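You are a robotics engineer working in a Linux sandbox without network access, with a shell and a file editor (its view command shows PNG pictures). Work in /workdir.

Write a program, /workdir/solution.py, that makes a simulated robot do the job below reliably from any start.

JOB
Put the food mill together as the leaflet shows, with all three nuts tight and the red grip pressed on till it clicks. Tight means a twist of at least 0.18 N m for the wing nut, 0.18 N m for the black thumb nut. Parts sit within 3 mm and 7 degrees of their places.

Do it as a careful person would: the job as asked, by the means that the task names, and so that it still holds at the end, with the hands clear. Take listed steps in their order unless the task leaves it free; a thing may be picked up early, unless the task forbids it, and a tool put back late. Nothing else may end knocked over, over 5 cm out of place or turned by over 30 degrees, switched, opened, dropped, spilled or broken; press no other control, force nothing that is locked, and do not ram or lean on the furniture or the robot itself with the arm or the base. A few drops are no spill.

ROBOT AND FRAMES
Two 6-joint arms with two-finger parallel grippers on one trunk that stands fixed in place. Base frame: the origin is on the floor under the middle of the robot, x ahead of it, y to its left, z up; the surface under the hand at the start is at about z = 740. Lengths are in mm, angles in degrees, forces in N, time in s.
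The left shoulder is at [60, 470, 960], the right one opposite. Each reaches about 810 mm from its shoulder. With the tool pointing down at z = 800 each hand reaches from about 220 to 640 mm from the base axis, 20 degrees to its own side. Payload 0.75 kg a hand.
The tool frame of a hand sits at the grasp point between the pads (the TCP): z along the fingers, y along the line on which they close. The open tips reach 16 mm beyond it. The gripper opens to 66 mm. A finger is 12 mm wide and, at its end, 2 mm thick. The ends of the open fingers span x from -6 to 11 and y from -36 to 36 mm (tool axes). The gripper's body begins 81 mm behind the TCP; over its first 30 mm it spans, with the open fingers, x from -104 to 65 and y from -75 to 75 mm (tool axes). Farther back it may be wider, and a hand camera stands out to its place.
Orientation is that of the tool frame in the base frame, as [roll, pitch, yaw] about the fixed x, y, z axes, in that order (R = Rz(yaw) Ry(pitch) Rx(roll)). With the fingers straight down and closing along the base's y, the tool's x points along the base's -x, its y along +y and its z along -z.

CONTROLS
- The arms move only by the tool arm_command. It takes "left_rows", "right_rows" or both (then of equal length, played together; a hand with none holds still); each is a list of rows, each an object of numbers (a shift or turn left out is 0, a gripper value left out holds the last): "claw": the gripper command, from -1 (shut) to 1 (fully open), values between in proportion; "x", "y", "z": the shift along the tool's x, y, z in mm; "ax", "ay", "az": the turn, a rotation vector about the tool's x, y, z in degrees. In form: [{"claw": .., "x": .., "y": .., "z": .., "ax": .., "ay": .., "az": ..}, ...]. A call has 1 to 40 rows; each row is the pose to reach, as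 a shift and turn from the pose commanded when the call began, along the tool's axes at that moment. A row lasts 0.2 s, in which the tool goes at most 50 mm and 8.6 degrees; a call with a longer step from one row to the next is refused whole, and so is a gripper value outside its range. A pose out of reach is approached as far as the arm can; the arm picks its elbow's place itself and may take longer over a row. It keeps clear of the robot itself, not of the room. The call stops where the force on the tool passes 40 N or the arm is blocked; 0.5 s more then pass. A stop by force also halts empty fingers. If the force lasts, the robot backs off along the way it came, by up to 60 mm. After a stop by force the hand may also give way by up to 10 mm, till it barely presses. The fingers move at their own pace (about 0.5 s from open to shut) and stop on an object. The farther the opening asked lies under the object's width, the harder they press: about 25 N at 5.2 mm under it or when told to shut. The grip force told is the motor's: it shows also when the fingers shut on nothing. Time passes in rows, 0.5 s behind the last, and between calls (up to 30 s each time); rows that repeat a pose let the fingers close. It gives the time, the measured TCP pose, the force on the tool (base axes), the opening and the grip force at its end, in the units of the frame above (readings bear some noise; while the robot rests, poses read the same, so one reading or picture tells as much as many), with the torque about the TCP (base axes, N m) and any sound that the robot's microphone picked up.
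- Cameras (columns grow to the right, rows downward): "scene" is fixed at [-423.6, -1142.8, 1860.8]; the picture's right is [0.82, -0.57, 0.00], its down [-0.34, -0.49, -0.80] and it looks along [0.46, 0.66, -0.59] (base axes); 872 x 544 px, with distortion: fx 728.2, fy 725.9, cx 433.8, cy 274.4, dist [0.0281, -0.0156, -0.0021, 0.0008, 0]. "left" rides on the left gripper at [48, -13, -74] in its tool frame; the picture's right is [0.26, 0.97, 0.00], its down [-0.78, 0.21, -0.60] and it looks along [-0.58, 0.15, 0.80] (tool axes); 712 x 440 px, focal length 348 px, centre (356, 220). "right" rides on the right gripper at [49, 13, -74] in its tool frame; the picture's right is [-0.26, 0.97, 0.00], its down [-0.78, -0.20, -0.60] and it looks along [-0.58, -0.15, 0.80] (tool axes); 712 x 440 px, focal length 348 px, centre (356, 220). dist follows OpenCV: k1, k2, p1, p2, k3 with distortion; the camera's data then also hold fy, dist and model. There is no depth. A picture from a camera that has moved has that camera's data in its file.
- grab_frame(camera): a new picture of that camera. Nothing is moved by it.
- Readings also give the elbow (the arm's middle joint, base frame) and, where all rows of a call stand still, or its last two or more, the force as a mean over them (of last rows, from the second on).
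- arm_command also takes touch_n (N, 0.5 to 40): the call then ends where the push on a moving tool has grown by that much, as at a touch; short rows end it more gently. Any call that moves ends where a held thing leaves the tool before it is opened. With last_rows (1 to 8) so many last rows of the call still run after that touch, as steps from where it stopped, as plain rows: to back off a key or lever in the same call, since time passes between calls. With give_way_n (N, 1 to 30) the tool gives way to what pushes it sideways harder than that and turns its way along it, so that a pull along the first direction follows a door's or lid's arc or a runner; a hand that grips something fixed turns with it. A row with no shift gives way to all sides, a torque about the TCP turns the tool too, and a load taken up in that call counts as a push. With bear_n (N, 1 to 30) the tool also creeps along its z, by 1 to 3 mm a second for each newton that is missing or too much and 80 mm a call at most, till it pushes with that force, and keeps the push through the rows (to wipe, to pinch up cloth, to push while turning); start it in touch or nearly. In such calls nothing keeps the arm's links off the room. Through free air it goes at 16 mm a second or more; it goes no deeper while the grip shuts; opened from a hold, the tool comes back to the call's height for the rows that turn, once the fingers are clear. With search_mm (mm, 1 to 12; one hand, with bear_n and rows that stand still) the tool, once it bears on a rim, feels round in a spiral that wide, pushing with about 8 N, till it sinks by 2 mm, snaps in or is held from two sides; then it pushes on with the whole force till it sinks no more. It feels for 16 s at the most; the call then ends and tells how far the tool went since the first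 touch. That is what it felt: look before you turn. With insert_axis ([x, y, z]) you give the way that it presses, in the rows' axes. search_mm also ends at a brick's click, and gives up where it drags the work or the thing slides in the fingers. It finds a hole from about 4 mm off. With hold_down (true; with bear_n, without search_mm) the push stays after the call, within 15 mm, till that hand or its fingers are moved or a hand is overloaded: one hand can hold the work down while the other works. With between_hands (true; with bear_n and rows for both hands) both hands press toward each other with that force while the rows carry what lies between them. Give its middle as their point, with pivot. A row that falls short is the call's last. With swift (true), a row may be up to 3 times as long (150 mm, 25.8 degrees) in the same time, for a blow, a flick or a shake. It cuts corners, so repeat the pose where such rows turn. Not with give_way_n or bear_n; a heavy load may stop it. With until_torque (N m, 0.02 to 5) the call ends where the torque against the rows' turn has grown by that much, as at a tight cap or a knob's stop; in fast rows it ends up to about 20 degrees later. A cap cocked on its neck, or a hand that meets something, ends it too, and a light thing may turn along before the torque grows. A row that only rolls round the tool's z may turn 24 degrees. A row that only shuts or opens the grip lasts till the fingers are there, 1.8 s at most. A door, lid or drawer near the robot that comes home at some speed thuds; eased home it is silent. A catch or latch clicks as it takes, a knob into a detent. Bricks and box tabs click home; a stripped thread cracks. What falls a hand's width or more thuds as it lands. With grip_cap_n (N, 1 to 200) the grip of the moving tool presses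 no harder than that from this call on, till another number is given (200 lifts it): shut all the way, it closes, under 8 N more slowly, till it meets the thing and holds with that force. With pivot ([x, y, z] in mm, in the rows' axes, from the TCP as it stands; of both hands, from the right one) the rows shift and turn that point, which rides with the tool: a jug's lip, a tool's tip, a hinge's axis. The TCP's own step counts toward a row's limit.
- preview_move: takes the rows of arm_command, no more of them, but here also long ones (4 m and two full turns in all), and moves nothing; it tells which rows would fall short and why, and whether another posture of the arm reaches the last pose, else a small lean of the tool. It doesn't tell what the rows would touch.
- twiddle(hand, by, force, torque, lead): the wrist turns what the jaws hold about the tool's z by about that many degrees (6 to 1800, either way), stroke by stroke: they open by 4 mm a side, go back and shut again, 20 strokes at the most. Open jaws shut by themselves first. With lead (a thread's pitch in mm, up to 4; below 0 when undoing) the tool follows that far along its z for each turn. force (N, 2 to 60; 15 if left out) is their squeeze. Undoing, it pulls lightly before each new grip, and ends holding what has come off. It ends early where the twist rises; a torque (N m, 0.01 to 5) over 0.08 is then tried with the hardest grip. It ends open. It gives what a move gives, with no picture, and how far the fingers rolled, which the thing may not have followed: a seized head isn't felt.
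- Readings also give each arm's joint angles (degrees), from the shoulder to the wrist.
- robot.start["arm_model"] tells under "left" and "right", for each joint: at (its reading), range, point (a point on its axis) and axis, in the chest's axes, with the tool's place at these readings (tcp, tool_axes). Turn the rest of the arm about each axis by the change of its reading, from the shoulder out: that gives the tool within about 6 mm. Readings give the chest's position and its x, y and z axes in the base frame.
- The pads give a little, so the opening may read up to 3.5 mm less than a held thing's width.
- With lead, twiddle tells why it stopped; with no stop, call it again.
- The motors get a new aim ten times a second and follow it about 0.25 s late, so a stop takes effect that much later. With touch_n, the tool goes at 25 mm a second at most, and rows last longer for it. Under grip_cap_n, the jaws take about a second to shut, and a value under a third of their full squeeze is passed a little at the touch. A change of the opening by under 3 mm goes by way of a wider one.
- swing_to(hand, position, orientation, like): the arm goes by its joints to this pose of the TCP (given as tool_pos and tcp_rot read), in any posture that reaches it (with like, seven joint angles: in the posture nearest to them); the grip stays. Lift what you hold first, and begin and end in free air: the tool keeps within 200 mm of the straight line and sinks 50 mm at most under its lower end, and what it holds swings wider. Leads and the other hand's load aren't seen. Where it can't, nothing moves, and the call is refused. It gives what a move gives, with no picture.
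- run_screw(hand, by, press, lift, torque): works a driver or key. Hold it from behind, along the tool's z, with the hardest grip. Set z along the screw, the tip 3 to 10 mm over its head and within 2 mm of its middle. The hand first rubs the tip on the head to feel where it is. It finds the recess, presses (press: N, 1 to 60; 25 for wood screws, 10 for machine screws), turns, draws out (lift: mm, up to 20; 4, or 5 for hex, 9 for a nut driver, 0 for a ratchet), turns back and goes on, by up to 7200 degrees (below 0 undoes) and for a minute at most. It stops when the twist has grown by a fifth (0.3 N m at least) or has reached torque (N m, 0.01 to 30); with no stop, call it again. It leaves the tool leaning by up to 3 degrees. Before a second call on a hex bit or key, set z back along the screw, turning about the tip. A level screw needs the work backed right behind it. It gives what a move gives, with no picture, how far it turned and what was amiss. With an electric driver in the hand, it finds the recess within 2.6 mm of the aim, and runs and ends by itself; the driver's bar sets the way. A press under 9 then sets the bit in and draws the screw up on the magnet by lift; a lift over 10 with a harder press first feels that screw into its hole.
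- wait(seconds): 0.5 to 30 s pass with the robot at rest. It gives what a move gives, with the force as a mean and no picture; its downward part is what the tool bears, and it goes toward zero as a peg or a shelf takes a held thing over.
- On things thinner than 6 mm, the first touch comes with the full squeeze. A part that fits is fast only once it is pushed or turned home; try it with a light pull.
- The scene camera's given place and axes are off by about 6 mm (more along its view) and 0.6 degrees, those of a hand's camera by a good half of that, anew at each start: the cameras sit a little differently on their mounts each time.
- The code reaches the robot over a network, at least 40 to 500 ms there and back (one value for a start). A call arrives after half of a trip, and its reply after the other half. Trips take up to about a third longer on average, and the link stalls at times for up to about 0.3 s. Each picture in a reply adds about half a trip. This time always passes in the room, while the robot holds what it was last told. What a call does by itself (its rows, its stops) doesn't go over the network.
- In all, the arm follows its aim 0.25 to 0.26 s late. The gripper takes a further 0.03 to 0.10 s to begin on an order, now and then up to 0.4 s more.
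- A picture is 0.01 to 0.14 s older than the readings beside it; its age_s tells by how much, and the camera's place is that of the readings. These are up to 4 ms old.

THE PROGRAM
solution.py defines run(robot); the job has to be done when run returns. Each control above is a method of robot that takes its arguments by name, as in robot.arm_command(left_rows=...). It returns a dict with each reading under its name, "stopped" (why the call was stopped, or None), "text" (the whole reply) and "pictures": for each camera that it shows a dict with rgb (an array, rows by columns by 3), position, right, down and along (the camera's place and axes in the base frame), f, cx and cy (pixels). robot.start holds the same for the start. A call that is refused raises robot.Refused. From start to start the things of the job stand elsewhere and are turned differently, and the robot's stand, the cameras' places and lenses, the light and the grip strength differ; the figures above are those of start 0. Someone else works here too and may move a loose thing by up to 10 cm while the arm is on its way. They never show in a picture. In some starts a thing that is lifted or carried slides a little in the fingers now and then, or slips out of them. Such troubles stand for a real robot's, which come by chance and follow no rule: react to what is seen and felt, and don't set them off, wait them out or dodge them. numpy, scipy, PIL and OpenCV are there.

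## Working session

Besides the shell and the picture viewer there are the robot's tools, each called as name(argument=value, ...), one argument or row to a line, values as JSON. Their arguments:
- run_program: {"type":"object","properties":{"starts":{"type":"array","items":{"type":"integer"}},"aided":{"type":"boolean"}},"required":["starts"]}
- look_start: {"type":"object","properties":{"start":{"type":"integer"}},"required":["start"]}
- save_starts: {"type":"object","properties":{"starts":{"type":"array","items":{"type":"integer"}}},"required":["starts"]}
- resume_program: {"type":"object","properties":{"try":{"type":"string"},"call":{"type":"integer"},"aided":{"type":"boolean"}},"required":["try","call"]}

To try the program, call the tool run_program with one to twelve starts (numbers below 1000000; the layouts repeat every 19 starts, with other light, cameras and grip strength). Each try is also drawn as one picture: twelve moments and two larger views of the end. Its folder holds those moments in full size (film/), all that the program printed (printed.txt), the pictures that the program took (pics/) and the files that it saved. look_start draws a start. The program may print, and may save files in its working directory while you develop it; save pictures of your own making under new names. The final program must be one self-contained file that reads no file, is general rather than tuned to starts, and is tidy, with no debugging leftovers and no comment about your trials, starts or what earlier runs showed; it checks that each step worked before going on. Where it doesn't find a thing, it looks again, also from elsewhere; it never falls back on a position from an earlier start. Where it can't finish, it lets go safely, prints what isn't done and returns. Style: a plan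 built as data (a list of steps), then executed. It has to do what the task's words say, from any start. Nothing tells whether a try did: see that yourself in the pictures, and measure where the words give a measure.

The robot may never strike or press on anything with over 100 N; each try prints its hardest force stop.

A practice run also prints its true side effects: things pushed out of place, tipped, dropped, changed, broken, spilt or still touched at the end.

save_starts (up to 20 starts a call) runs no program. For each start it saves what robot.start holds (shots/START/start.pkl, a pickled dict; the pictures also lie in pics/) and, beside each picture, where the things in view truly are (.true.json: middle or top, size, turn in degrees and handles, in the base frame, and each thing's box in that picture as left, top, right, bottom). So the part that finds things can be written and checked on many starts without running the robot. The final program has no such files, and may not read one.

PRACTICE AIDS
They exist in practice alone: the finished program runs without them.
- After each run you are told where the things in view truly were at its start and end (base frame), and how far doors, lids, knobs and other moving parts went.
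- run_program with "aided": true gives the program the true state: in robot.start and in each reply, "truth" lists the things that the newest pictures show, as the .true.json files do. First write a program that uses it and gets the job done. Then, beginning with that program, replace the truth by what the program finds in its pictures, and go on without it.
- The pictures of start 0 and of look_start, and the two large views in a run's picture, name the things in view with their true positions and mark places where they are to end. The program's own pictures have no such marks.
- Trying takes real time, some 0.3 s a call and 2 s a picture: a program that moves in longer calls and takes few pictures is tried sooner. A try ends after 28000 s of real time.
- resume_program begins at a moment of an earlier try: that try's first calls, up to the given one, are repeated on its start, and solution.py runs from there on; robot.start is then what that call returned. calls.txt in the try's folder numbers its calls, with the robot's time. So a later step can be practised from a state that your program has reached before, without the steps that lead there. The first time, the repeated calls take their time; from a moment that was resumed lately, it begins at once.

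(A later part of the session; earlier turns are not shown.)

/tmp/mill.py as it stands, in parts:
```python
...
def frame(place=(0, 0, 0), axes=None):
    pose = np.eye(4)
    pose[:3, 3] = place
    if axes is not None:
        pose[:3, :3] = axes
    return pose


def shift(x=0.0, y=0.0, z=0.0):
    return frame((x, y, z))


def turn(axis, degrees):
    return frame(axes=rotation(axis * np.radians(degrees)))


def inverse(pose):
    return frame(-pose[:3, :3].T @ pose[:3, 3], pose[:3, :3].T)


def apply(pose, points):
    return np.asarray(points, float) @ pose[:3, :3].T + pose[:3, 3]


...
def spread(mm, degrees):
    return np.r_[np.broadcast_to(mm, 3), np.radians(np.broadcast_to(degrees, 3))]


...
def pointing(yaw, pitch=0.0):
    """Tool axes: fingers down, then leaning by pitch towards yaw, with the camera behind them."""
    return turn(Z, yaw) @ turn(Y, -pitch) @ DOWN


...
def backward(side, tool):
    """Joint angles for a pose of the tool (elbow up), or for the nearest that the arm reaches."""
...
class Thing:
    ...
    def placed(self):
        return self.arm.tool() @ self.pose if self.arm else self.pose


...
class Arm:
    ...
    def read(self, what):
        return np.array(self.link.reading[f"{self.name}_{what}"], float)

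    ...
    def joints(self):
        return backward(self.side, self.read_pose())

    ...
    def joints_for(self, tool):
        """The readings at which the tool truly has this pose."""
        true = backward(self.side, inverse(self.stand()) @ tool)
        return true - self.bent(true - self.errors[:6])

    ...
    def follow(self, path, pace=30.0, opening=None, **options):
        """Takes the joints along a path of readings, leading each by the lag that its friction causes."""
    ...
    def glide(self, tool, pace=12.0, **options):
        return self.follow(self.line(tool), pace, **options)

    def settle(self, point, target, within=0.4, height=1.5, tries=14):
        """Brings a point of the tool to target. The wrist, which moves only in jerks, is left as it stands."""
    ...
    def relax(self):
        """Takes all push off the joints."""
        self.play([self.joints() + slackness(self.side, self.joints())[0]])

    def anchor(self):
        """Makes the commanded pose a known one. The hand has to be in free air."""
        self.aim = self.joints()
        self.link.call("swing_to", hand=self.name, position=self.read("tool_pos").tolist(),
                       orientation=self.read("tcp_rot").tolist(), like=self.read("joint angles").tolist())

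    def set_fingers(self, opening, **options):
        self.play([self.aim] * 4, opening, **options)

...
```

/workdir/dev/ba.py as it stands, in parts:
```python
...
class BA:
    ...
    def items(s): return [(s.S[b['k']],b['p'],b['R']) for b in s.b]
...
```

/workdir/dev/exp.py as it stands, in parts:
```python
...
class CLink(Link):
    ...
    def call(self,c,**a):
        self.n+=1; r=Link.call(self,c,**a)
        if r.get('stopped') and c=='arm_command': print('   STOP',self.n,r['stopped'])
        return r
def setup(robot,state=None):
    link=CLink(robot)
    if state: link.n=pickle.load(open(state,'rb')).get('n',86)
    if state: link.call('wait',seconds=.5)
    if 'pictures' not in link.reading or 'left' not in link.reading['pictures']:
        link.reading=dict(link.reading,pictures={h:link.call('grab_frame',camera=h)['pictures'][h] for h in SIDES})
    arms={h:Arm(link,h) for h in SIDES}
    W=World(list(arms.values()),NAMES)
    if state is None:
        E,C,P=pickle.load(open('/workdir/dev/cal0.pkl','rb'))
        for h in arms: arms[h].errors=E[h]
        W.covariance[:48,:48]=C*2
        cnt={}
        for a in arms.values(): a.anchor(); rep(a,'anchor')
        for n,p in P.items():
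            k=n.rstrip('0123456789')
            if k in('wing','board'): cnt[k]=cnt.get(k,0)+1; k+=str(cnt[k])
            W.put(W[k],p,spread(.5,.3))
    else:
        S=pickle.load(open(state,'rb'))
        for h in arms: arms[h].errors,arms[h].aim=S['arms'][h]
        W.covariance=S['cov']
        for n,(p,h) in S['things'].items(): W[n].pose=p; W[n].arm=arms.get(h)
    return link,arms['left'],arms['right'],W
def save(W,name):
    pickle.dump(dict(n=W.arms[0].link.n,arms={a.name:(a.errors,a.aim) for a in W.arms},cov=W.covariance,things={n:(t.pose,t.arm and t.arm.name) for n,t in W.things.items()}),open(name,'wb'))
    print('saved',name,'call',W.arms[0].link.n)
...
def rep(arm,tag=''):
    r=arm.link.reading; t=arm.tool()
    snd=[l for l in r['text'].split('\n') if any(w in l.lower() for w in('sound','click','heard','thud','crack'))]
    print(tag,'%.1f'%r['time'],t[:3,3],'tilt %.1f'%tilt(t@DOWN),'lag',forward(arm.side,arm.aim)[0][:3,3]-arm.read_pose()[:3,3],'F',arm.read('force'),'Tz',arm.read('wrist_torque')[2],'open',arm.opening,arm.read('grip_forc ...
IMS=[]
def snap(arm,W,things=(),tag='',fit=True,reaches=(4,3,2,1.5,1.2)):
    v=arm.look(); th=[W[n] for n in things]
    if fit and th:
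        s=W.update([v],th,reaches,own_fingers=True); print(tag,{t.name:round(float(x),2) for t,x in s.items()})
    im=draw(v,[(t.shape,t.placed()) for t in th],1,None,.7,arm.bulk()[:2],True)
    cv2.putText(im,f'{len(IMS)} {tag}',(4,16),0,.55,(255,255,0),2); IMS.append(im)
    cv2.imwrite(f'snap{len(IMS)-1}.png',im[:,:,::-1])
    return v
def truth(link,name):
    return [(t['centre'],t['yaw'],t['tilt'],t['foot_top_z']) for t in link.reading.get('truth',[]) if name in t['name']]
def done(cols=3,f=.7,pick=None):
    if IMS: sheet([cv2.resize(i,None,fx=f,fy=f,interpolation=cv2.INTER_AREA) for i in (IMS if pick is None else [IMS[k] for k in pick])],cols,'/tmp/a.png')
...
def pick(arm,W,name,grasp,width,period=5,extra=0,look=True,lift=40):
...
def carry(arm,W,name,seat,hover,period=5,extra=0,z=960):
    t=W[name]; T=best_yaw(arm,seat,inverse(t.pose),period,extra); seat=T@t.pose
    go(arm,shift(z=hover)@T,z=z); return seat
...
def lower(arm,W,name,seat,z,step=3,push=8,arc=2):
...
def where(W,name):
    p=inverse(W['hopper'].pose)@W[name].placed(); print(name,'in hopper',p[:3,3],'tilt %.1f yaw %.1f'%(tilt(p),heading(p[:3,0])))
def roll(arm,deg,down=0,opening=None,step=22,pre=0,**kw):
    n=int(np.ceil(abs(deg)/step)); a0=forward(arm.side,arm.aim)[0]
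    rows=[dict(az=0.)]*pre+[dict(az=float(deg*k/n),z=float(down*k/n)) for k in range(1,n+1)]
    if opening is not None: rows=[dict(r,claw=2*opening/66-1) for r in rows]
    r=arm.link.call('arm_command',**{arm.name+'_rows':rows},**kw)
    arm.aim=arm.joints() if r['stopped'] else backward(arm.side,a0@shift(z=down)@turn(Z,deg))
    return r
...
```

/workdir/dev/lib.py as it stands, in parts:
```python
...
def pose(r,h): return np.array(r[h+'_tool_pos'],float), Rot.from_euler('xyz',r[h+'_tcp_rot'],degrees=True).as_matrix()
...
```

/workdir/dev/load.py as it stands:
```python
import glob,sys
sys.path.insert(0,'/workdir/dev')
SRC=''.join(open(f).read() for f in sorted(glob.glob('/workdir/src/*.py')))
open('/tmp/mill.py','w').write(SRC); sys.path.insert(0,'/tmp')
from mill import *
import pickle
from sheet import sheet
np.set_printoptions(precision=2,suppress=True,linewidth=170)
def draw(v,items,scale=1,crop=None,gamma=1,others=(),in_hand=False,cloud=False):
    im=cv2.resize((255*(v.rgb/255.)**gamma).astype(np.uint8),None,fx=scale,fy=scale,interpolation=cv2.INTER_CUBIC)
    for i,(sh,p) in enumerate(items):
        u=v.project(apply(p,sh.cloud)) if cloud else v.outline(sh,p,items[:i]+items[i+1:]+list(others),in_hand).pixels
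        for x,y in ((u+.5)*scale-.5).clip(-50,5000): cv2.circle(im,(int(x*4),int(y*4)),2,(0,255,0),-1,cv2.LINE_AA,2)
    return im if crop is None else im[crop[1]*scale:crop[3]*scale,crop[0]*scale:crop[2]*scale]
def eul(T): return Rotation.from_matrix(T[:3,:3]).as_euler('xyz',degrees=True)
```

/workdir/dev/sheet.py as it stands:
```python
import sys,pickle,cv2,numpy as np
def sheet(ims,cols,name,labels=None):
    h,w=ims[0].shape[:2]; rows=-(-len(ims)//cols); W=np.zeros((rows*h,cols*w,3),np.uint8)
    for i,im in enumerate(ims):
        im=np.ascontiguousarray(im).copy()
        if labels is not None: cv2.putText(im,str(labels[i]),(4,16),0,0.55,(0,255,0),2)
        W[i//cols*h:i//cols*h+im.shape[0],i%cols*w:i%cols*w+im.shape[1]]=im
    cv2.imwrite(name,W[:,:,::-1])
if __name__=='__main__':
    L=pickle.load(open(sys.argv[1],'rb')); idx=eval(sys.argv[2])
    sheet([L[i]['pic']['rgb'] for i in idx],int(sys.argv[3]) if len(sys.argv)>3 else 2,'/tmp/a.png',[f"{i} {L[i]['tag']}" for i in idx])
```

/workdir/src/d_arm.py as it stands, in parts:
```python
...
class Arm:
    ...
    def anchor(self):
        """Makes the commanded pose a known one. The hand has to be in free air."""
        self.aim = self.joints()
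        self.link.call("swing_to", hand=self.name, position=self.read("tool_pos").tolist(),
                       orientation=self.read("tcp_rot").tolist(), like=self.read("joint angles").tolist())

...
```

View /tmp/a.png

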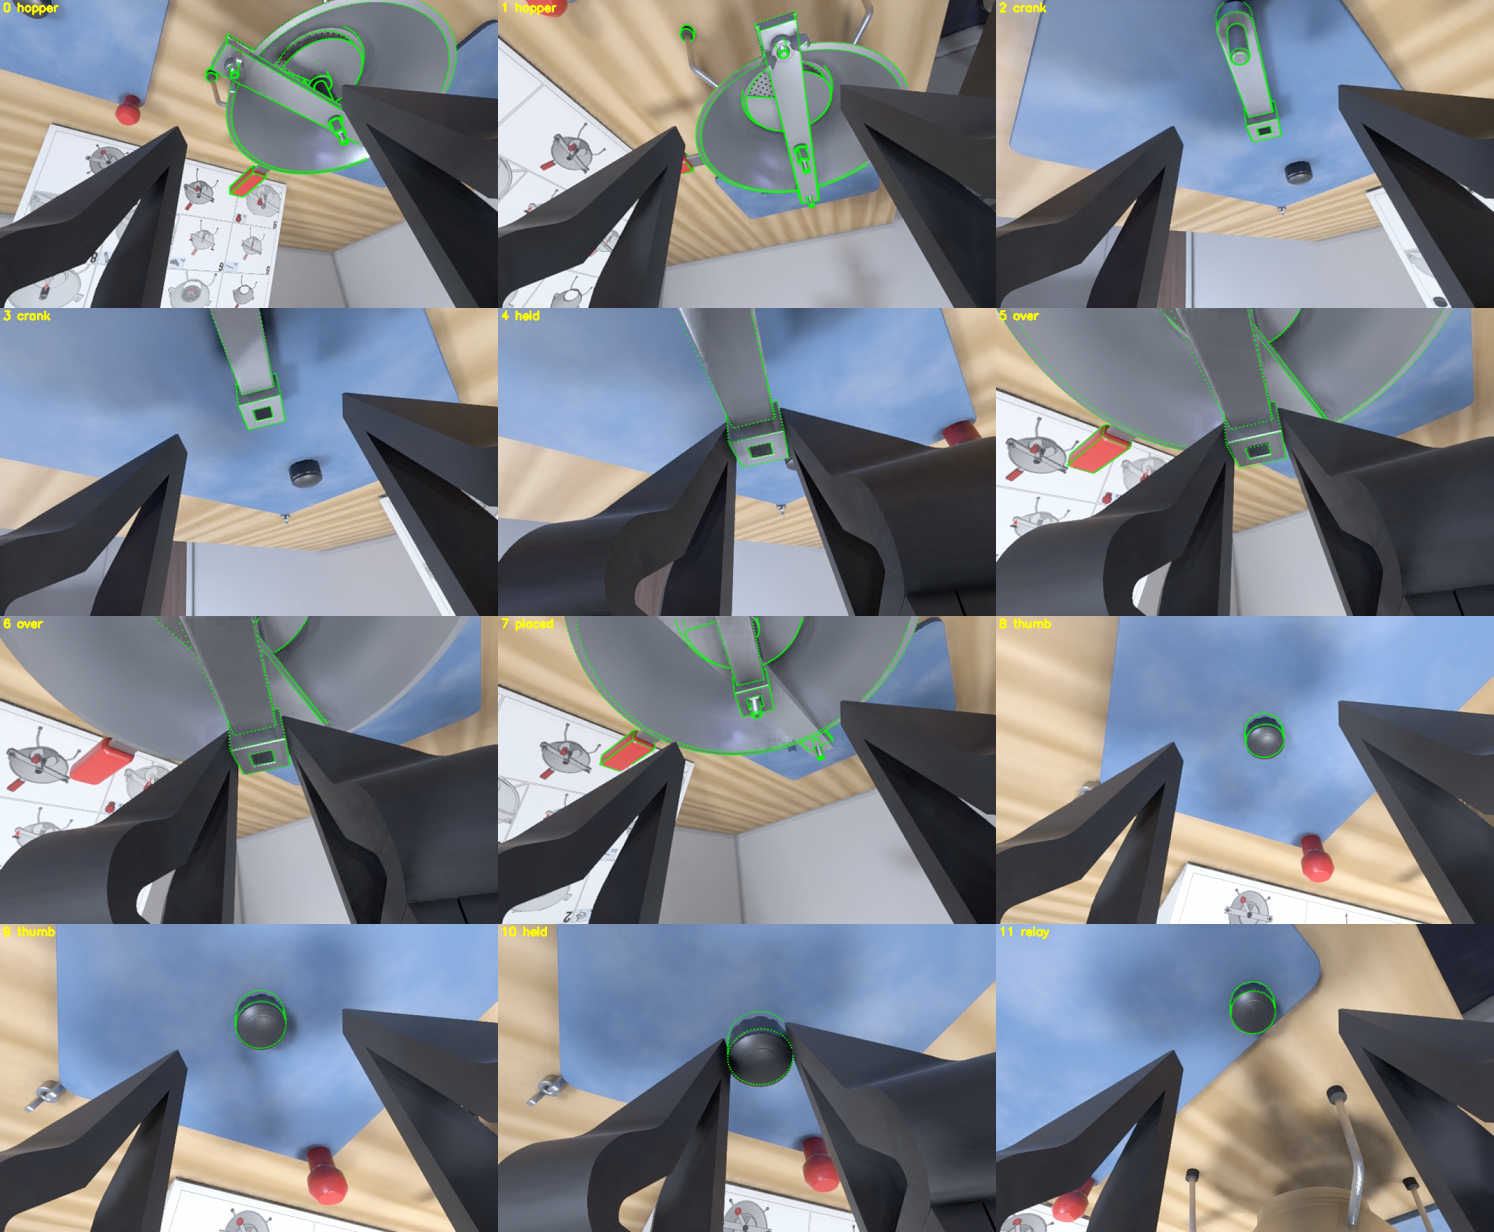

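View /workdir/runs/019_start0/film.png

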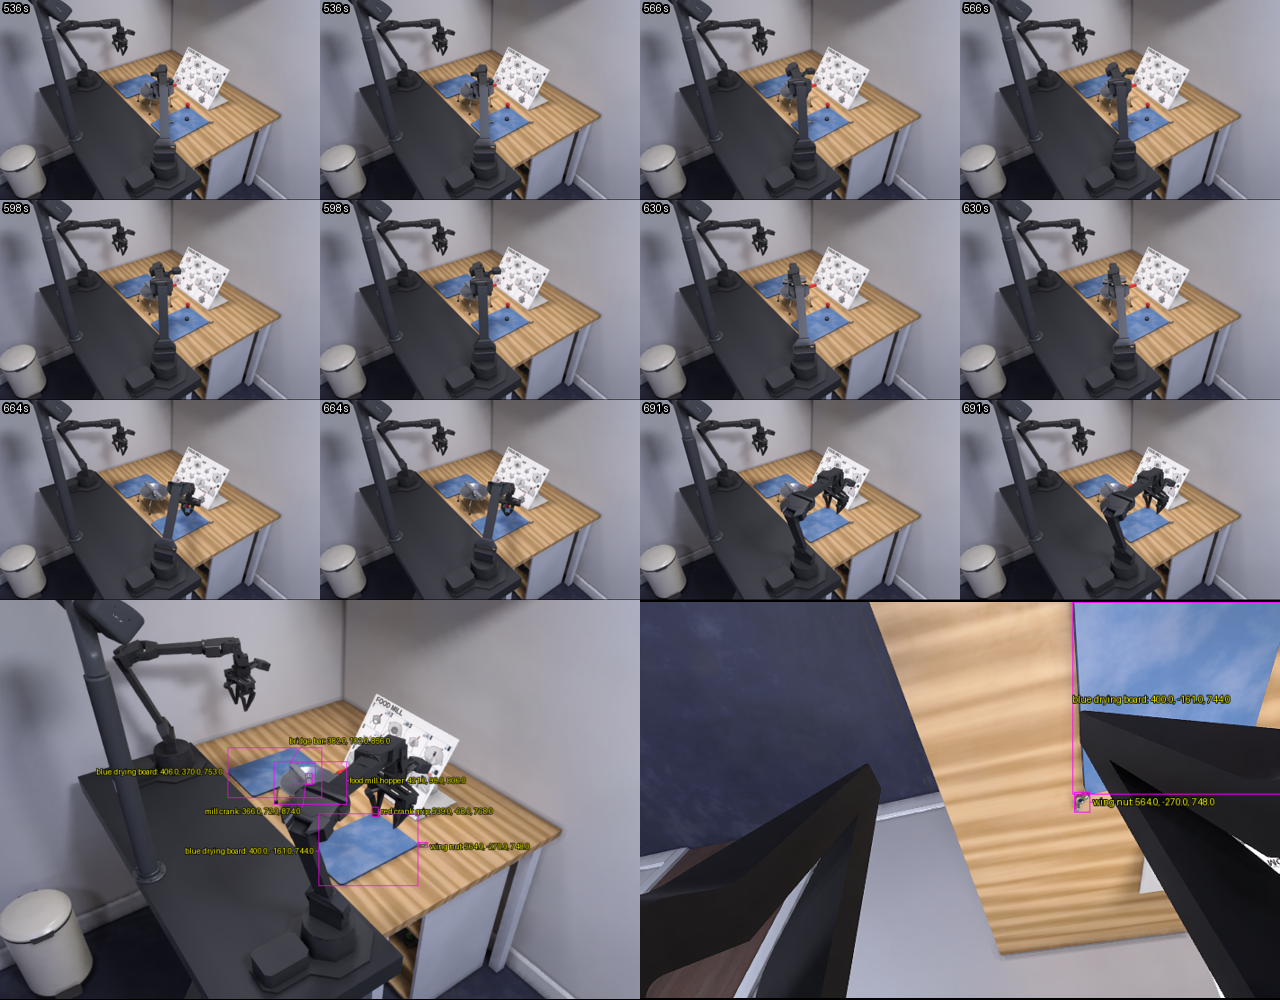

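```bash
cd /workdir
cat > solution.py <<'E'
import sys; sys.path.insert(0,'/workdir/dev')
from exp import *
WIDE=(14,12,10,8,6,4,3,2,1.5,1.2)
def run(robot):
    link,L,R,W=setup(robot,'/workdir/runs/019_start0/s10.pkl')
    H=W['hopper']; C=W['crank']; P=W['paddle']; T=W['thumb']
    L.anchor()
    G=shift(z=19)@DOWN
    pick(L,W,'thumb',G,26,extra=60)
    seat=carry(L,W,'thumb',H.pose@shift(z=138),35,extra=100); snap(L,W,['thumb','hopper','crank','bar'],'over'); rep(L)
    tip=apply(C.pose,(0,0,25)); seat[:2,3]=tip[:2]
    L.glide(shift(z=17)@seat@inverse(T.pose),pace=5); snap(L,W,['thumb','crank','bar'],'over'); where(W,'thumb'); save(W,'s11.pkl')
    print(L.settle(T.pose[:3,3],apply(seat,(0,0,15)))); where(W,'thumb')
    lower(L,W,'thumb',seat,-3,push=4); where(W,'thumb'); print(truth(link,'thumb'))
    L.relax(); L.set_fingers(44); W.put(T,T.placed(),spread(1,2)); snap(L,W,['thumb','crank'],'placed'); where(W,'thumb'); print(truth(link,'thumb'))
    save(W,'s12.pkl')
    for k in range(6):
        roll(L,np.degrees(L.joints()[5])-150)
        L.settle((0,0,19),apply(frame(tip*[1,1,0]),(0,0,T.pose[2,3])))
        L.set_fingers(0)
        r=roll(L,280,.7,until_torque=.08); rep(L,'turned')
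        L.set_fingers(44); snap(L,W,['crank','bar'],'turned',fit=False); print(truth(link,'thumb'),truth(link,'crank')[:1])
        if r['stopped']: break
    done(pick=range(-min(12,len(IMS)),0))
E
```

```text
(no output)
```

resume_program(
  try="019_start0",
  call=464,
  aided=true,
)

```text
start 0: the program ran to its end; ended at 853 s after 106 calls; force stops 0; side effects: none; picture: runs/020_start0/film.png
truly, at the start (base frame, mm): food mill hopper middle [420.0, 100.0, 806.0], turned -93.0 degrees; sieve disc middle [290.0, 323.0, 758.0], turned 27.0 degrees; mill paddle middle [465.0, 413.0, 800.0], turned 11.0 degrees; spacer sleeve middle [352.0, 427.0, 770.0], turned 28.0 degrees; bridge bar middle [334.0, -300.0, 751.0], turned -55.0 degrees; mill crank middle [332.0, -114.0, 761.0], turned 148.0 degrees; wing nut middle [564.0, -270.0, 749.0], turned 145.0 degrees; wing nut middle [265.0, -67.0, 757.0], turned 90.0 degrees; black thumb nut middle [452.0, -165.0, 757.0], turned 29.0 degrees; red crank grip middle [537.0, -69.0, 768.0], turned 115.0 degrees; blue drying board middle [398.0, -163.0, 744.0], turned -89.0 degrees; blue drying board middle [406.0, 370.0, 753.0], turned -90.0 degrees; mill leaflet middle [732.0, 44.0, 873.0], turned -91.0 degrees
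truly, at the end (base frame, mm): food mill hopper middle [421.0, 99.0, 806.0], turned -94.0 degrees; sieve disc middle [383.0, 100.0, 794.0], turned 11.0 degrees; mill paddle middle [383.0, 101.0, 838.0], turned -151.0 degrees; spacer sleeve middle [383.0, 100.0, 830.0], turned -133.0 degrees; bridge bar middle [382.0, 102.0, 856.0], turned 85.0 degrees; mill crank middle [367.0, 131.0, 874.0], turned 119.0 degrees; wing nut middle [564.0, -270.0, 748.0], turned 145.0 degrees; wing nut middle [374.0, -4.0, 868.0], turned -165.0 degrees; black thumb nut middle [383.0, 102.0, 891.0], turned -131.0 degrees; red crank grip middle [539.0, -68.0, 768.0], turned 115.0 degrees; blue drying board middle [400.0, -161.0, 744.0], turned -89.0 degrees; blue drying board middle [406.0, 370.0, 753.0], turned -90.0 degrees; mill leaflet middle [732.0, 44.0, 873.0], turned -91.0 degrees
3.22 -8.39 25.11] F [ 12.1 -24.   -0.6] Tz -0.04 open 24.8 24.5 None []
lifted 720.6 [285.2  -76.13 808.3 ] tilt 0.6 lag [ 2.99 -7.8  29.49] F [ 1.4 -1.5 -6.8] Tz 0.05 open 24.8 25.6 None []
held {'thumb': 0.6}
in hand moved [-0.12  0.69 -0.35] [-0.52 -2.14  0.08] rel [-0.69 -0.02 19.75] [  0.53  -1.98 -30.11]
over {'thumb': 0.54, 'hopper': 0.77, 'crank': 0.62, 'bar': 0.63}
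 729.9 [383.37 102.38 934.66] tilt 2.4 lag [-0.35 -0.89  2.23] F [ 1.5 -1.3  3.8] Tz -0.01 open 24.8 24.9 None []
over {'thumb': 0.6, 'crank': 0.66, 'bar': 0.67}
thumb in hopper [ -0.59  -2.09 155.18] tilt 0.1 yaw 85.0
saved s11.pkl call 491
True
thumb in hopper [ -0.52  -0.58 152.65] tilt 0.3 yaw 84.8
   [-0.8  0.6  9.9] ex-1.7 F[-2.  2.  2.]
   [-1.   0.9  9.3] ex0.7 F[ 2. -1.  4.]
   [-0.7  1.7  6.4] ex0.8 F[ 1. -2.  4.]
   [-0.1  1.9  4.8] ex2.2 F[ 4. -4. 10.]
   [0.1 0.1 4.6] ex4.9 F[ 8. -5. 13.]
thumb in hopper [ -0.33  -0.25 142.56] tilt 0.2 yaw 85.1
[([382.0, 101.0, 892.0], 108.0, 0, [884.0, 901.0])]
placed {'thumb': 0.67, 'crank': 0.56}
thumb in hopper [ -0.42  -0.21 142.54] tilt 0.5 yaw 85.4
[([382.0, 101.0, 892.0], 108.0, 0, [884.0, 901.0])]
saved s12.pkl call 501
turned 753.2 [382.6  103.68 903.51] tilt 2.8 lag [ 2.49 -2.53 10.68] F [-0.4  0.4  0.7] Tz 0.0 open 24.7 24.4 None []
[([384.0, 102.0, 892.0], -170.0, 1, [884.0, 901.0])] [([414.0, 115.0, 874.0], 24.0, 4, [859.0, 889.0])]
turned 773.6 [381.57 102.84 902.64] tilt 2.8 lag [ 0.71 -1.9   5.94] F [-1.   1.6  4.6] Tz 0.07 open 24.7 25.1 None []
[([382.0, 101.0, 892.0], -92.0, 1, [883.0, 901.0])] [([370.0, 69.0, 875.0], -111.0, 3, [861.0, 889.0])]
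turned 794.0 [382.79 103.22 902.49] tilt 2.7 lag [ 1.34 -4.14  8.12] F [ 1.7 -1.1  2.2] Tz -0.01 open 24.3 25.1 None []
[([383.0, 102.0, 892.0], -11.0, 1, [883.0, 901.0])] [([414.0, 116.0, 874.0], 25.0, 4, [859.0, 889.0])]
turned 815.1 [382.12 104.35 902.99] tilt 2.6 lag [ 0.41 -3.57 14.45] F [ 8.4 -7.8 -0.6] Tz 0.0 open 24.9 25.1 None []
[([382.0, 102.0, 892.0], 70.0, 1, [883.0, 901.0])] [([370.0, 133.0, 874.0], 111.0, 4, [859.0, 889.0])]
turned 833.0 [382.29 104.59 900.95] tilt 2.7 lag [ 1.06 -2.24  4.31] F [ 2.4 -1.8  4. ] Tz -0.01 open 25.0 25.1 None []
[([383.0, 101.0, 891.0], 149.0, 1, [883.0, 900.0])] [([409.0, 122.0, 874.0], 39.0, 4, [859.0, 889.0])]
turned 851.0 [382.05 102.5  905.55] tilt 3.0 lag [ 2.73 -4.64 17.51] F [ 8.2 -6.8  0. ] Tz -0.01 open 24.3 25.0 None []
[([383.0, 102.0, 891.0], -131.0, 1, [882.0, 900.0])] [([367.0, 131.0, 874.0], 119.0, 4, [859.0, 889.0])]
```

View /tmp/a.png

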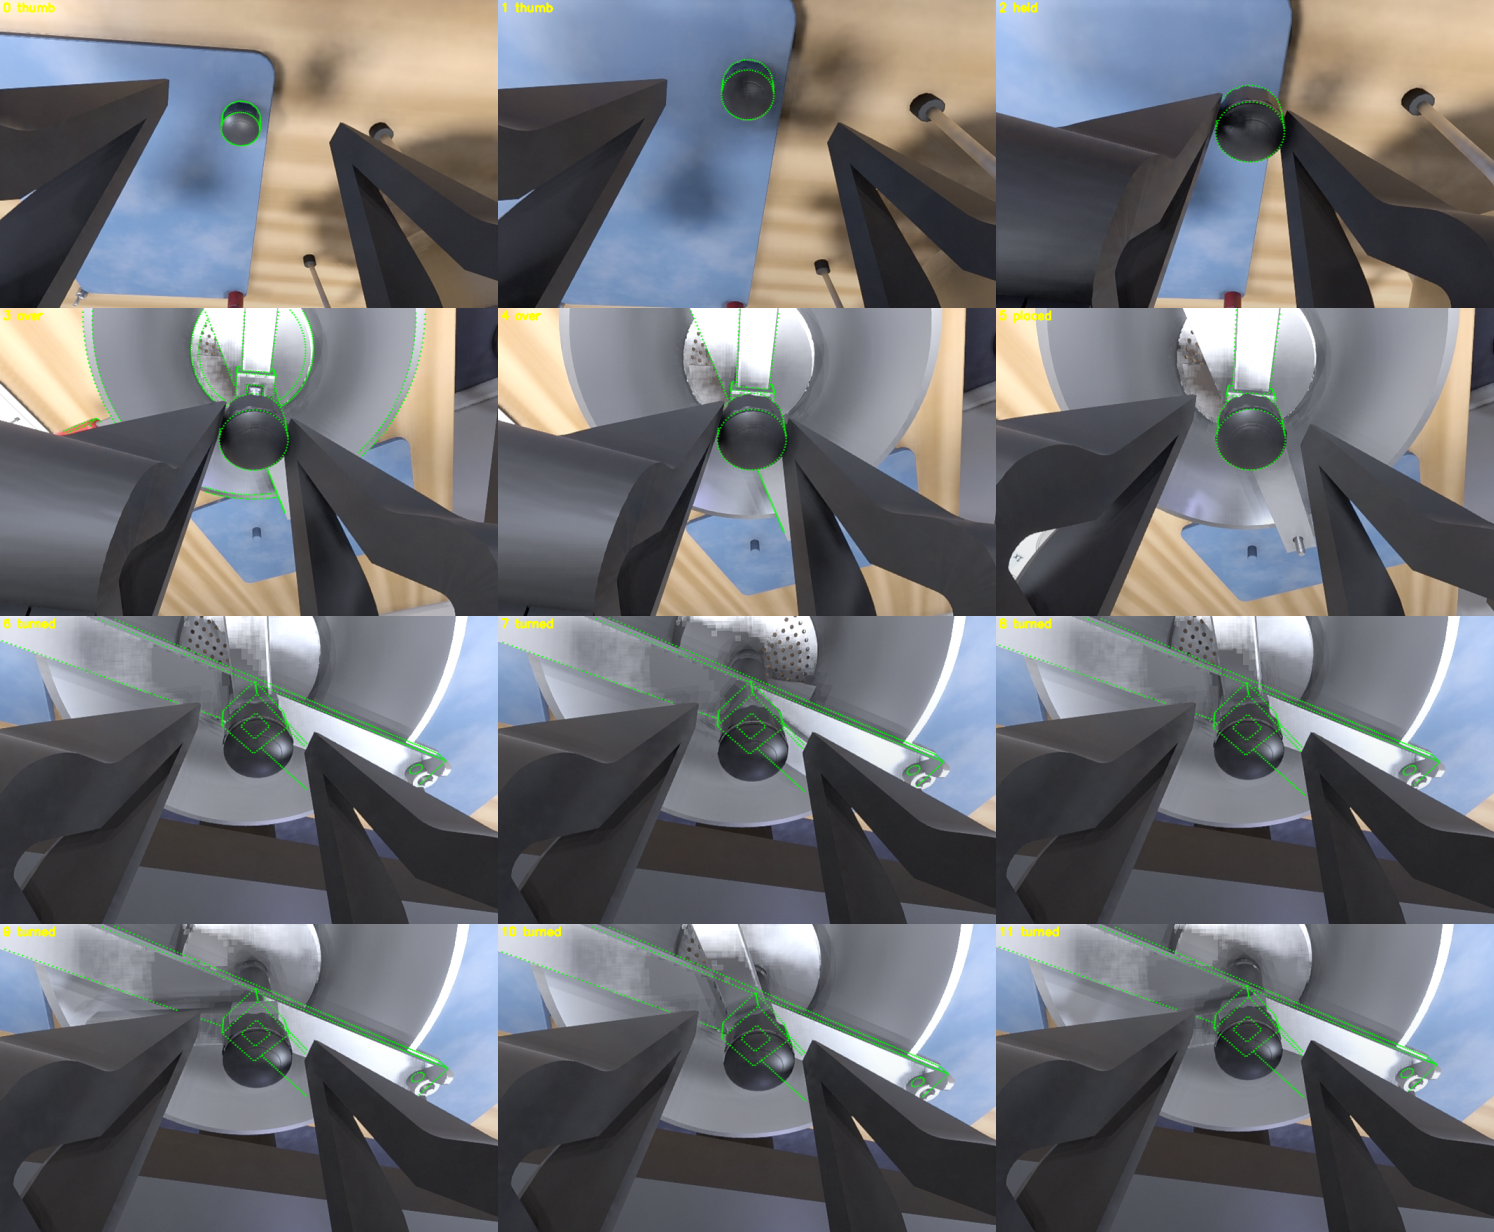

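```bash
cd /workdir
cat > /tmp/t.py <<'E'
import sys; sys.path.insert(0,'/workdir/dev')
from load import *
s=pickle.load(open('/workdir/shots/0/start.pkl','rb'))
for k,v in s['arm_model']['right'].items():
    if isinstance(v,list) and isinstance(v[0],dict):
        for j in v: print(j)
    else: print(k,v)
S=pickle.load(open('/workdir/runs/020_start0/s12.pkl','rb'))
H=S['things']['hopper'][0]
print(H[:3,3])
for ang in (-150,-135,-50):
  for yaw in (20,35,50,65,80,95):
    for pitch in (60,75):
      for rl in (0,180):
        tip=apply(H@turn(Z,ang),(56,0,139))
        T=frame(tip)@pointing(yaw,pitch)@turn(Z,rl)@shift(z=-16)
        q=backward(-1,T); w=apply(T,(0,0,-200))
        if rl==0: print(ang,yaw,pitch,rl,np.degrees(q).round(),w.round())
E
python /tmp/t.py
```

```text
at [60.15, 12.63, 0.0, 71.52, 0.1, 96.75, 59.87]
range [[-175.0, 175.0], [-104.0, 70.0], [0.0, 0.0], [2.0, 178.0], [-175.0, 175.0], [-105.0, 126.0], [-175.0, 175.0]]
point [[60.0, -470.0, -48.1], [60.0, -470.0, 0.0], [60.0, -470.0, 0.0], [121.6, -362.7, 279.7], [220.6, -190.2, 300.1], [270.1, -103.9, 310.3], [269.2, -105.2, 205.6]]
axis [[0.0, 0.0, 1.0], [-0.8673, 0.4978, 0.0], [0.0, 0.0, 0.0], [-0.8673, 0.4978, 0.0], [0.4952, 0.8628, 0.102], [-0.8674, 0.4976, 0.0017], [-0.0092, -0.0127, -0.9999]]
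slides [False, False, False, False, False, False, False]
tcp [268.4, -106.4, 110.6]
tool_axes [[-1.0, -0.0041, 0.0085], [-0.0042, 0.9999, -0.0127], [-0.0084, -0.0127, -0.9999]]
[381.68 102.02 741.01]
-150 20 60 0 [ 79.  41.  82. -76.  50. 109.] [156.  14. 988.]
-150 20 75 0 [ 81.  45.  85. -97.  58. 128.] [135.   7. 936.]
-150 35 60 0 [ 75.  35.  93. -91.  34. 114.] [178. -29. 988.]
-150 35 75 0 [  77.   39.   98. -119.   47.  142.] [161. -42. 936.]
-150 50 60 0 [  70.   31.  100. -119.   19.  131.] [211. -65. 988.]
-150 50 75 0 [  71.   36.  105. -148.   40.  160.] [197. -82. 936.]
-150 65 60 0 [  63.   30.  102.  172.   12. -173.] [252. -92. 988.]
-150 65 75 0 [  63.   35.  108.  177.   37. -178.] [ 243. -111.  936.]
-150 80 60 0 [  57.   32.   99.  112.   22. -126.] [ 299. -106.  988.]
-150 80 75 0 [  56.   36.  104.  142.   41. -156.] [ 295. -128.  936.]
-150 95 60 0 [  52.   36.   92.   88.   37. -113.] [ 348. -108.  988.]
-150 95 75 0 [  50.   40.   96.  114.   49. -139.] [ 350. -130.  936.]
-135 20 60 0 [ 78.  39.  85. -78.  48. 111.] [164.   2. 988.]
-135 20 75 0 [ 80.  43.  89. -99.  58. 131.] [143.  -6. 936.]
-135 35 60 0 [ 74.  33.  96. -94.  33. 117.] [186. -42. 988.]
-135 35 75 0 [  75.   38.  101. -121.   47.  144.] [169. -54. 936.]
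-135 50 60 0 [  68.   30.  102. -125.   19.  135.] [219. -78. 988.]
-135 50 75 0 [  69.   35.  108. -151.   40.  162.] [205. -94. 936.]
-135 65 60 0 [  61.   29.  104.  166.   13. -168.] [ 260. -104.  988.]
-135 65 75 0 [  61.   34.  109.  174.   38. -176.] [ 251. -123.  936.]
-135 80 60 0 [  55.   31.  101.  112.   23. -127.] [ 307. -119.  988.]
-135 80 75 0 [  54.   35.  106.  140.   42. -155.] [ 303. -140.  936.]
-135 95 60 0 [  50.   35.   93.   88.   38. -114.] [ 356. -121.  988.]
-135 95 75 0 [  48.   39.   97.  113.   50. -139.] [ 358. -142.  936.]
-50 20 60 0 [ 69.  41.  81. -79.  42. 106.] [239.  -7. 988.]
-50 20 75 0 [  71.   45.   86. -105.   51.  130.] [218. -15. 936.]
-50 35 60 0 [ 64.  36.  91. -97.  25. 113.] [261. -51. 988.]
-50 35 75 0 [  66.   40.   96. -130.   40.  147.] [244. -63. 936.]
-50 50 60 0 [  59.   34.   95. -139.   11.  144.] [294. -87. 988.]
-50 50 75 0 [  59.   38.  101. -165.   35.  170.] [ 280. -103.  936.]
-50 65 60 0 [  52.   34.   95.  126.   14. -133.] [ 335. -113.  988.]
-50 65 75 0 [  52.   38.  101.  157.   35. -165.] [ 326. -133.  936.]
-50 80 60 0 [  47.   37.   89.   93.   28. -111.] [ 382. -128.  988.]
-50 80 75 0 [  45.   41.   94.  125.   42. -143.] [ 378. -149.  936.]
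-50 95 60 0 [  43.   42.   79.   77.   45. -105.] [ 431. -130.  988.]
-50 95 75 0 [  41.   46.   83.  101.   53. -128.] [ 433. -151.  936.]
```

```bash
cd /workdir && cat > solution.py <<'E'
import sys; sys.path.insert(0,'/workdir/dev')
from exp import *
WIDE=(14,12,10,8,6,4,3,2,1.5,1.2)
def run(robot):
    link,L,R,W=setup(robot,'/workdir/runs/020_start0/s12.pkl')
    H=W['hopper']; C=W['crank']; P=W['paddle']; T=W['thumb']
    tip=apply(C.pose,(0,0,25))
    post=frame(apply(H.pose@turn(Z,-45),(54,0,139)))@pointing(80,78)@shift(z=-16)
    R.anchor(); R.set_fingers(0)
    pre=shift(z=40)@post@shift(z=-70)
    print(R.follow(list(np.linspace(R.joints(),R.joints_for(shift(z=80)@pre),15)[1:]))); R.glide(pre); rep(R); snap(R,W,['hopper','bar','crank'],'pre',reaches=WIDE)
    R.glide(post@shift(z=-40)); snap(R,W,['hopper','bar','crank'],'pre',reaches=WIDE)
    post=frame(apply(H.pose@turn(Z,-45),(54,0,139)))@pointing(80,78)@shift(z=-16)
    R.glide(post,pace=6); print(R.settle((0,0,0),post[:3,3],1,1.5)); rep(R); print(np.degrees(R.joints()),R.read('joint angles')); snap(R,W,['hopper','bar','crank'],'post')
    save(W,'s13.pkl')
    for k in range(10):
        roll(L,np.degrees(L.joints()[5])-150)
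        L.settle((0,0,19),apply(frame(tip*[1,1,0]),(0,0,T.pose[2,3]-.7*k)),tries=5)
        L.set_fingers(0)
        r=roll(L,280,.7,until_torque=.08); rep(L,'turned'); rep(R,'   post')
        print(truth(link,'thumb'),truth(link,'crank')[:1])
        if r['stopped']: break
        L.set_fingers(44); snap(R,W,['crank','bar'],'turned',fit=False)
    save(W,'s14.pkl')
    for k in range(8):
        roll(L,4); rep(L,'tight'); print(np.degrees(L.joints()[5]),truth(link,'thumb'),truth(link,'crank')[:1])
        if abs(L.read('wrist_torque')[2])>.33: break
    snap(R,W,['crank','bar'],'turned',fit=False)
    cv2.imwrite('/tmp/scene.png',link.call('grab_frame',camera='scene')['pictures']['scene']['rgb'][:,:,::-1])
    done(pick=range(-min(12,len(IMS)),0))
E
```

```text
(no output)
```

resume_program(
  try="020_start0",
  call=501,
  aided=true,
)

```text
start 0: the program ran to its end; ended at 935 s after 118 calls; force stops 0; side effects: mill top nut is still touched; mill crank is still touched; picture: runs/021_start0/film.png
truly, at the start (base frame, mm): food mill hopper middle [420.0, 100.0, 806.0], turned -93.0 degrees; sieve disc middle [290.0, 323.0, 758.0], turned 27.0 degrees; mill paddle middle [465.0, 413.0, 800.0], turned 11.0 degrees; spacer sleeve middle [352.0, 427.0, 770.0], turned 28.0 degrees; bridge bar middle [334.0, -300.0, 751.0], turned -55.0 degrees; mill crank middle [332.0, -114.0, 761.0], turned 148.0 degrees; wing nut middle [564.0, -270.0, 749.0], turned 145.0 degrees; wing nut middle [265.0, -67.0, 757.0], turned 90.0 degrees; black thumb nut middle [452.0, -165.0, 757.0], turned 29.0 degrees; red crank grip middle [537.0, -69.0, 768.0], turned 115.0 degrees; blue drying board middle [398.0, -163.0, 744.0], turned -89.0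 degrees; blue drying board middle [406.0, 370.0, 753.0], turned -90.0 degrees; mill leaflet middle [732.0, 44.0, 873.0], turned -91.0 degrees
truly, at the end (base frame, mm): food mill hopper middle [419.0, 99.0, 806.0], turned -97.0 degrees; sieve disc middle [380.0, 102.0, 794.0], turned 8.0 degrees; mill paddle middle [381.0, 104.0, 838.0], turned 35.0 degrees; spacer sleeve middle [381.0, 104.0, 831.0], turned 55.0 degrees; bridge bar middle [381.0, 103.0, 856.0], turned 83.0 degrees; mill crank middle [403.0, 79.0, 877.0], turned -50.0 degrees; wing nut middle [564.0, -270.0, 748.0], turned 145.0 degrees; wing nut middle [368.0, -2.0, 868.0], turned -168.0 degrees; black thumb nut middle [382.0, 105.0, 887.0], turned 149.0 degrees; red crank grip middle [539.0, -68.0, 768.0], turned 115.0 degrees; blue drying board middle [400.0, -161.0, 744.0], turned -89.0 degrees; blue drying board middle [406.0, 370.0, 753.0], turned -90.0 degrees; mill leaflet middle [732.0, 44.0, 873.0], turned -91.0 degrees
se is now the measured one
turned 926.6 [379.54 104.3  895.96] tilt 2.7 lag [ 0. -0.  0.] F [-1.   0.2  0.2] Tz -0.01 open 24.5 23.4 stopped in row 13 (left hand): the torque grew by the amount asked; the commanded pose is now the measured one []
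   post 926.6 [415.59  43.86 891.25] tilt 78.2 lag [-0.78  3.99 14.4 ] F [-0.7 -0.4  0. ] Tz 0.02 open 0.0 19.7 stopped in row 13 (left hand): the torque grew by the amount asked; the commanded pose is now the measured one []
[([381.0, 105.0, 887.0], 179.0, 2, [878.0, 896.0])] [([409.0, 86.0, 877.0], -34.0, 2, [864.0, 889.0])]
saved s14.pkl call 609
tight 927.6 [379.45 104.39 895.97] tilt 2.7 lag [ 0.1 -0.1  0. ] F [ 0.1 -1.4  0.9] Tz 0.06 open 24.5 22.7 None []
-91.03059659717255 [([381.0, 105.0, 887.0], 176.0, 2, [878.0, 896.0])] [([408.0, 85.0, 877.0], -37.0, 2, [864.0, 889.0])]
tight 928.5 [379.05 104.52 895.92] tilt 2.7 lag [ 0.5 -0.2  0. ] F [-4.6  2.9  0.6] Tz 0.06 open 24.5 23.1 None []
-95.10403064496869 [([381.0, 105.0, 887.0], 172.0, 2, [878.0, 896.0])] [([406.0, 83.0, 877.0], -41.0, 2, [864.0, 889.0])]
tight 929.5 [379.15 104.63 895.83] tilt 2.7 lag [ 0.4 -0.3  0.1] F [ 1.  -1.8  0.9] Tz 0.06 open 24.5 23.3 None []
-99.18453338731307 [([381.0, 105.0, 887.0], 168.0, 2, [878.0, 896.0])] [([405.0, 81.0, 877.0], -45.0, 2, [864.0, 889.0])]
tight 930.5 [379.36 104.82 895.74] tilt 2.7 lag [ 0.2 -0.5  0.2] F [ 4.8 -6.3  4.2] Tz 0.02 open 24.5 23.4 None []
-103.03599525850125 [([381.0, 105.0, 887.0], 164.0, 2, [878.0, 896.0])] [([403.0, 80.0, 877.0], -49.0, 2, [864.0, 890.0])]
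tight 931.4 [379.26 105.03 895.74] tilt 2.7 lag [ 0.3 -0.7  0.2] F [ 3.3 -3.5  0.7] Tz 0.05 open 24.5 23.2 None []
-106.60801976716064 [([381.0, 105.0, 887.0], 161.0, 2, [878.0, 896.0])] [([403.0, 79.0, 877.0], -50.0, 2, [864.0, 890.0])]
tight 932.4 [379.36 105.04 895.72] tilt 2.7 lag [ 0.2 -0.7  0.2] F [-2.1  1.6  0.4] Tz 0.13 open 24.5 23.8 None []
-110.68790521884134 [([381.0, 105.0, 887.0], 157.0, 2, [878.0, 896.0])] [([403.0, 79.0, 877.0], -50.0, 2, [864.0, 890.0])]
tight 933.4 [379.46 105.14 895.73] tilt 2.7 lag [ 0.1 -0.8  0.2] F [-0.7 -0.1  1.2] Tz 0.13 open 24.5 23.0 None []
-114.33929489343437 [([381.0, 105.0, 887.0], 153.0, 2, [878.0, 896.0])] [([403.0, 79.0, 877.0], -50.0, 2, [864.0, 890.0])]
tight 934.4 [379.57 105.25 895.71] tilt 2.7 lag [-0.  -0.9  0.2] F [-3.3  3.2 -0.4] Tz 0.17 open 24.5 23.2 None []
-118.29152203801601 [([382.0, 105.0, 887.0], 149.0, 2, [878.0, 896.0])] [([403.0, 79.0, 877.0], -50.0, 2, [864.0, 890.0])]
```

```bash
cd /workdir && cut -c1-170 runs/021_start0/printed.txt | head -40
```

```text
True
 757.2 [400.88 -22.03 938.75] tilt 78.3 lag [0.59 1.73 3.74] F [1.2 1.6 3.3] Tz -0.08 open 0.0 19.5 None []
pre {'hopper': 0.53, 'bar': 0.0, 'crank': 0.0}
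pre {'hopper': 0.49, 'bar': 0.06, 'crank': 0.07}
False
 776.5 [421.85  40.32 882.2 ] tilt 77.7 lag [-7.08  7.59 23.4 ] F [10.2  6.9 -8.9] Tz 0.17 open 0.0 20.0 None []
[  44.     42.56   93.4   128.16   44.37 -144.6 ] [  44.    42.5    0.    93.4  128.1   44.3 -144.6]
post {'hopper': 0.2, 'bar': 0.27, 'crank': 0.29}
saved s13.pkl call 528
turned 789.8 [380.98 103.38 900.53] tilt 2.7 lag [ 0.97 -1.78  4.52] F [ 2.2 -1.5  6.1] Tz -0.05 open 25.0 25.2 None []
   post 789.8 [421.32  39.71 883.82] tilt 77.6 lag [-6.48  8.19 21.8 ] F [ 6.3  3.8 -5.9] Tz 0.17 open 0.0 19.2 None []
[([383.0, 103.0, 892.0], -170.0, 2, [883.0, 901.0])] [([377.0, 135.0, 874.0], 101.0, 4, [859.0, 889.0])]
turned 806.3 [381.67 103.48 901.47] tilt 2.7 lag [ 4.22 -3.84 17.94] F [ 1.8 -1.3  0.3] Tz 0.02 open 24.5 24.9 None []
   post 806.3 [418.31  41.78 886.13] tilt 77.7 lag [-3.48  6.09 19.5 ] F [ 3.1  1.8 -3.5] Tz 0.0 open 0.0 19.1 None []
[([383.0, 103.0, 892.0], -91.0, 2, [883.0, 901.0])] [([405.0, 77.0, 875.0], -49.0, 4, [861.0, 890.0])]
turned 824.1 [381.65 102.89 901.02] tilt 2.8 lag [ 4.38 -1.61  6.44] F [-3.6  3.2  3.2] Tz 0.05 open 24.3 25.0 None []
   post 824.1 [417.91  41.78 887.74] tilt 77.9 lag [-3.08  6.09 17.9 ] F [ 3.9  1.8 -2.6] Tz 0.14 open 0.0 20.2 None []
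[([382.0, 102.0, 891.0], -11.0, 1, [882.0, 900.0])] [([405.0, 77.0, 875.0], -49.0, 3, [861.0, 889.0])]
turned 838.1 [382.05 103.06 899.88] tilt 2.7 lag [ 2.2  -3.4   6.95] F [-6.8  6.5  1.3] Tz 0.09 open 24.3 24.8 None []
   post 838.1 [417.81  41.69 888.75] tilt 78.0 lag [-2.98  6.19 16.9 ] F [ 2.1  0.2 -1.7] Tz 0.13 open 0.0 19.7 None []
[([382.0, 102.0, 890.0], 76.0, 1, [882.0, 899.0])] [([405.0, 77.0, 875.0], -49.0, 4, [860.0, 889.0])]
turned 856.5 [381.49 104.66 899.77] tilt 2.6 lag [ 2.09 -5.43 17.55] F [ 6.7 -5.3  0.8] Tz 0.05 open 24.7 24.5 None []
   post 856.5 [417.1   42.38 889.85] tilt 78.1 lag [-2.28  5.49 15.8 ] F [ 0.8  0.1 -1. ] Tz 0.05 open 0.0 19.2 None []
[([382.0, 104.0, 890.0], 161.0, 2, [881.0, 899.0])] [([404.0, 78.0, 876.0], -50.0, 4, [862.0, 890.0])]
turned 874.2 [382.43 103.14 898.95] tilt 2.7 lag [ 1.31 -4.75  6.  ] F [-1.2  2.5  3.1] Tz -0.05 open 25.0 24.5 None []
   post 874.2 [416.8   42.78 890.35] tilt 78.1 lag [-1.98  5.09 15.3 ] F [ 1.8  0.5 -1.1] Tz 0.07 open 0.0 19.6 None []
[([382.0, 102.0, 889.0], -116.0, 1, [880.0, 897.0])] [([404.0, 76.0, 875.0], -50.0, 3, [861.0, 889.0])]
turned 892.3 [383.34 103.55 900.79] tilt 2.8 lag [ 3.47 -4.37 16.26] F [ 6.8 -6.8 -0.1] Tz -0.04 open 24.2 25.0 None []
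   post 892.3 [416.8   42.88 890.85] tilt 78.2 lag [-1.98  4.99 14.8 ] F [ 1.8 -0.2 -1.1] Tz 0.11 open 0.0 19.9 None []
[([383.0, 103.0, 889.0], -38.0, 1, [880.0, 897.0])] [([404.0, 77.0, 876.0], -51.0, 3, [861.0, 890.0])]
turned 908.8 [381.82 103.77 896.72] tilt 2.7 lag [ 1.24 -3.42  4.84] F [0.1 1.4 3.6] Tz -0.02 open 24.5 24.7 None []
   post 908.8 [416.7   43.08 890.95] tilt 78.2 lag [-1.88  4.79 14.7 ] F [ 2.  0. -1.] Tz 0.09 open 0.0 18.9 None []
[([382.0, 103.0, 887.0], 47.0, 1, [878.0, 896.0])] [([404.0, 77.0, 876.0], -50.0, 1, [863.0, 889.0])]
   STOP 609 stopped in row 13 (left hand): the torque grew by the amount asked; the commanded pose is now the measured one
turned 926.6 [379.54 104.3  895.96] tilt 2.7 lag [ 0. -0.  0.] F [-1.   0.2  0.2] Tz -0.01 open 24.5 23.4 stopped in row 13 (left hand): the torque grew by the amount ask
   post 926.6 [415.59  43.86 891.25] tilt 78.2 lag [-0.78  3.99 14.4 ] F [-0.7 -0.4  0. ] Tz 0.02 open 0.0 19.7 stopped in row 13 (left hand): the torque grew by the amou
[([381.0, 105.0, 887.0], 179.0, 2, [878.0, 896.0])] [([409.0, 86.0, 877.0], -34.0, 2, [864.0, 889.0])]
saved s14.pkl call 609
tight 927.6 [379.45 104.39 895.97] tilt 2.7 lag [ 0.1 -0.1  0. ] F [ 0.1 -1.4  0.9] Tz 0.06 open 24.5 22.7 None []
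-91.03059659717255 [([381.0, 105.0, 887.0], 176.0, 2, [878.0, 896.0])] [([408.0, 85.0, 877.0], -37.0, 2, [864.0, 889.0])]
```

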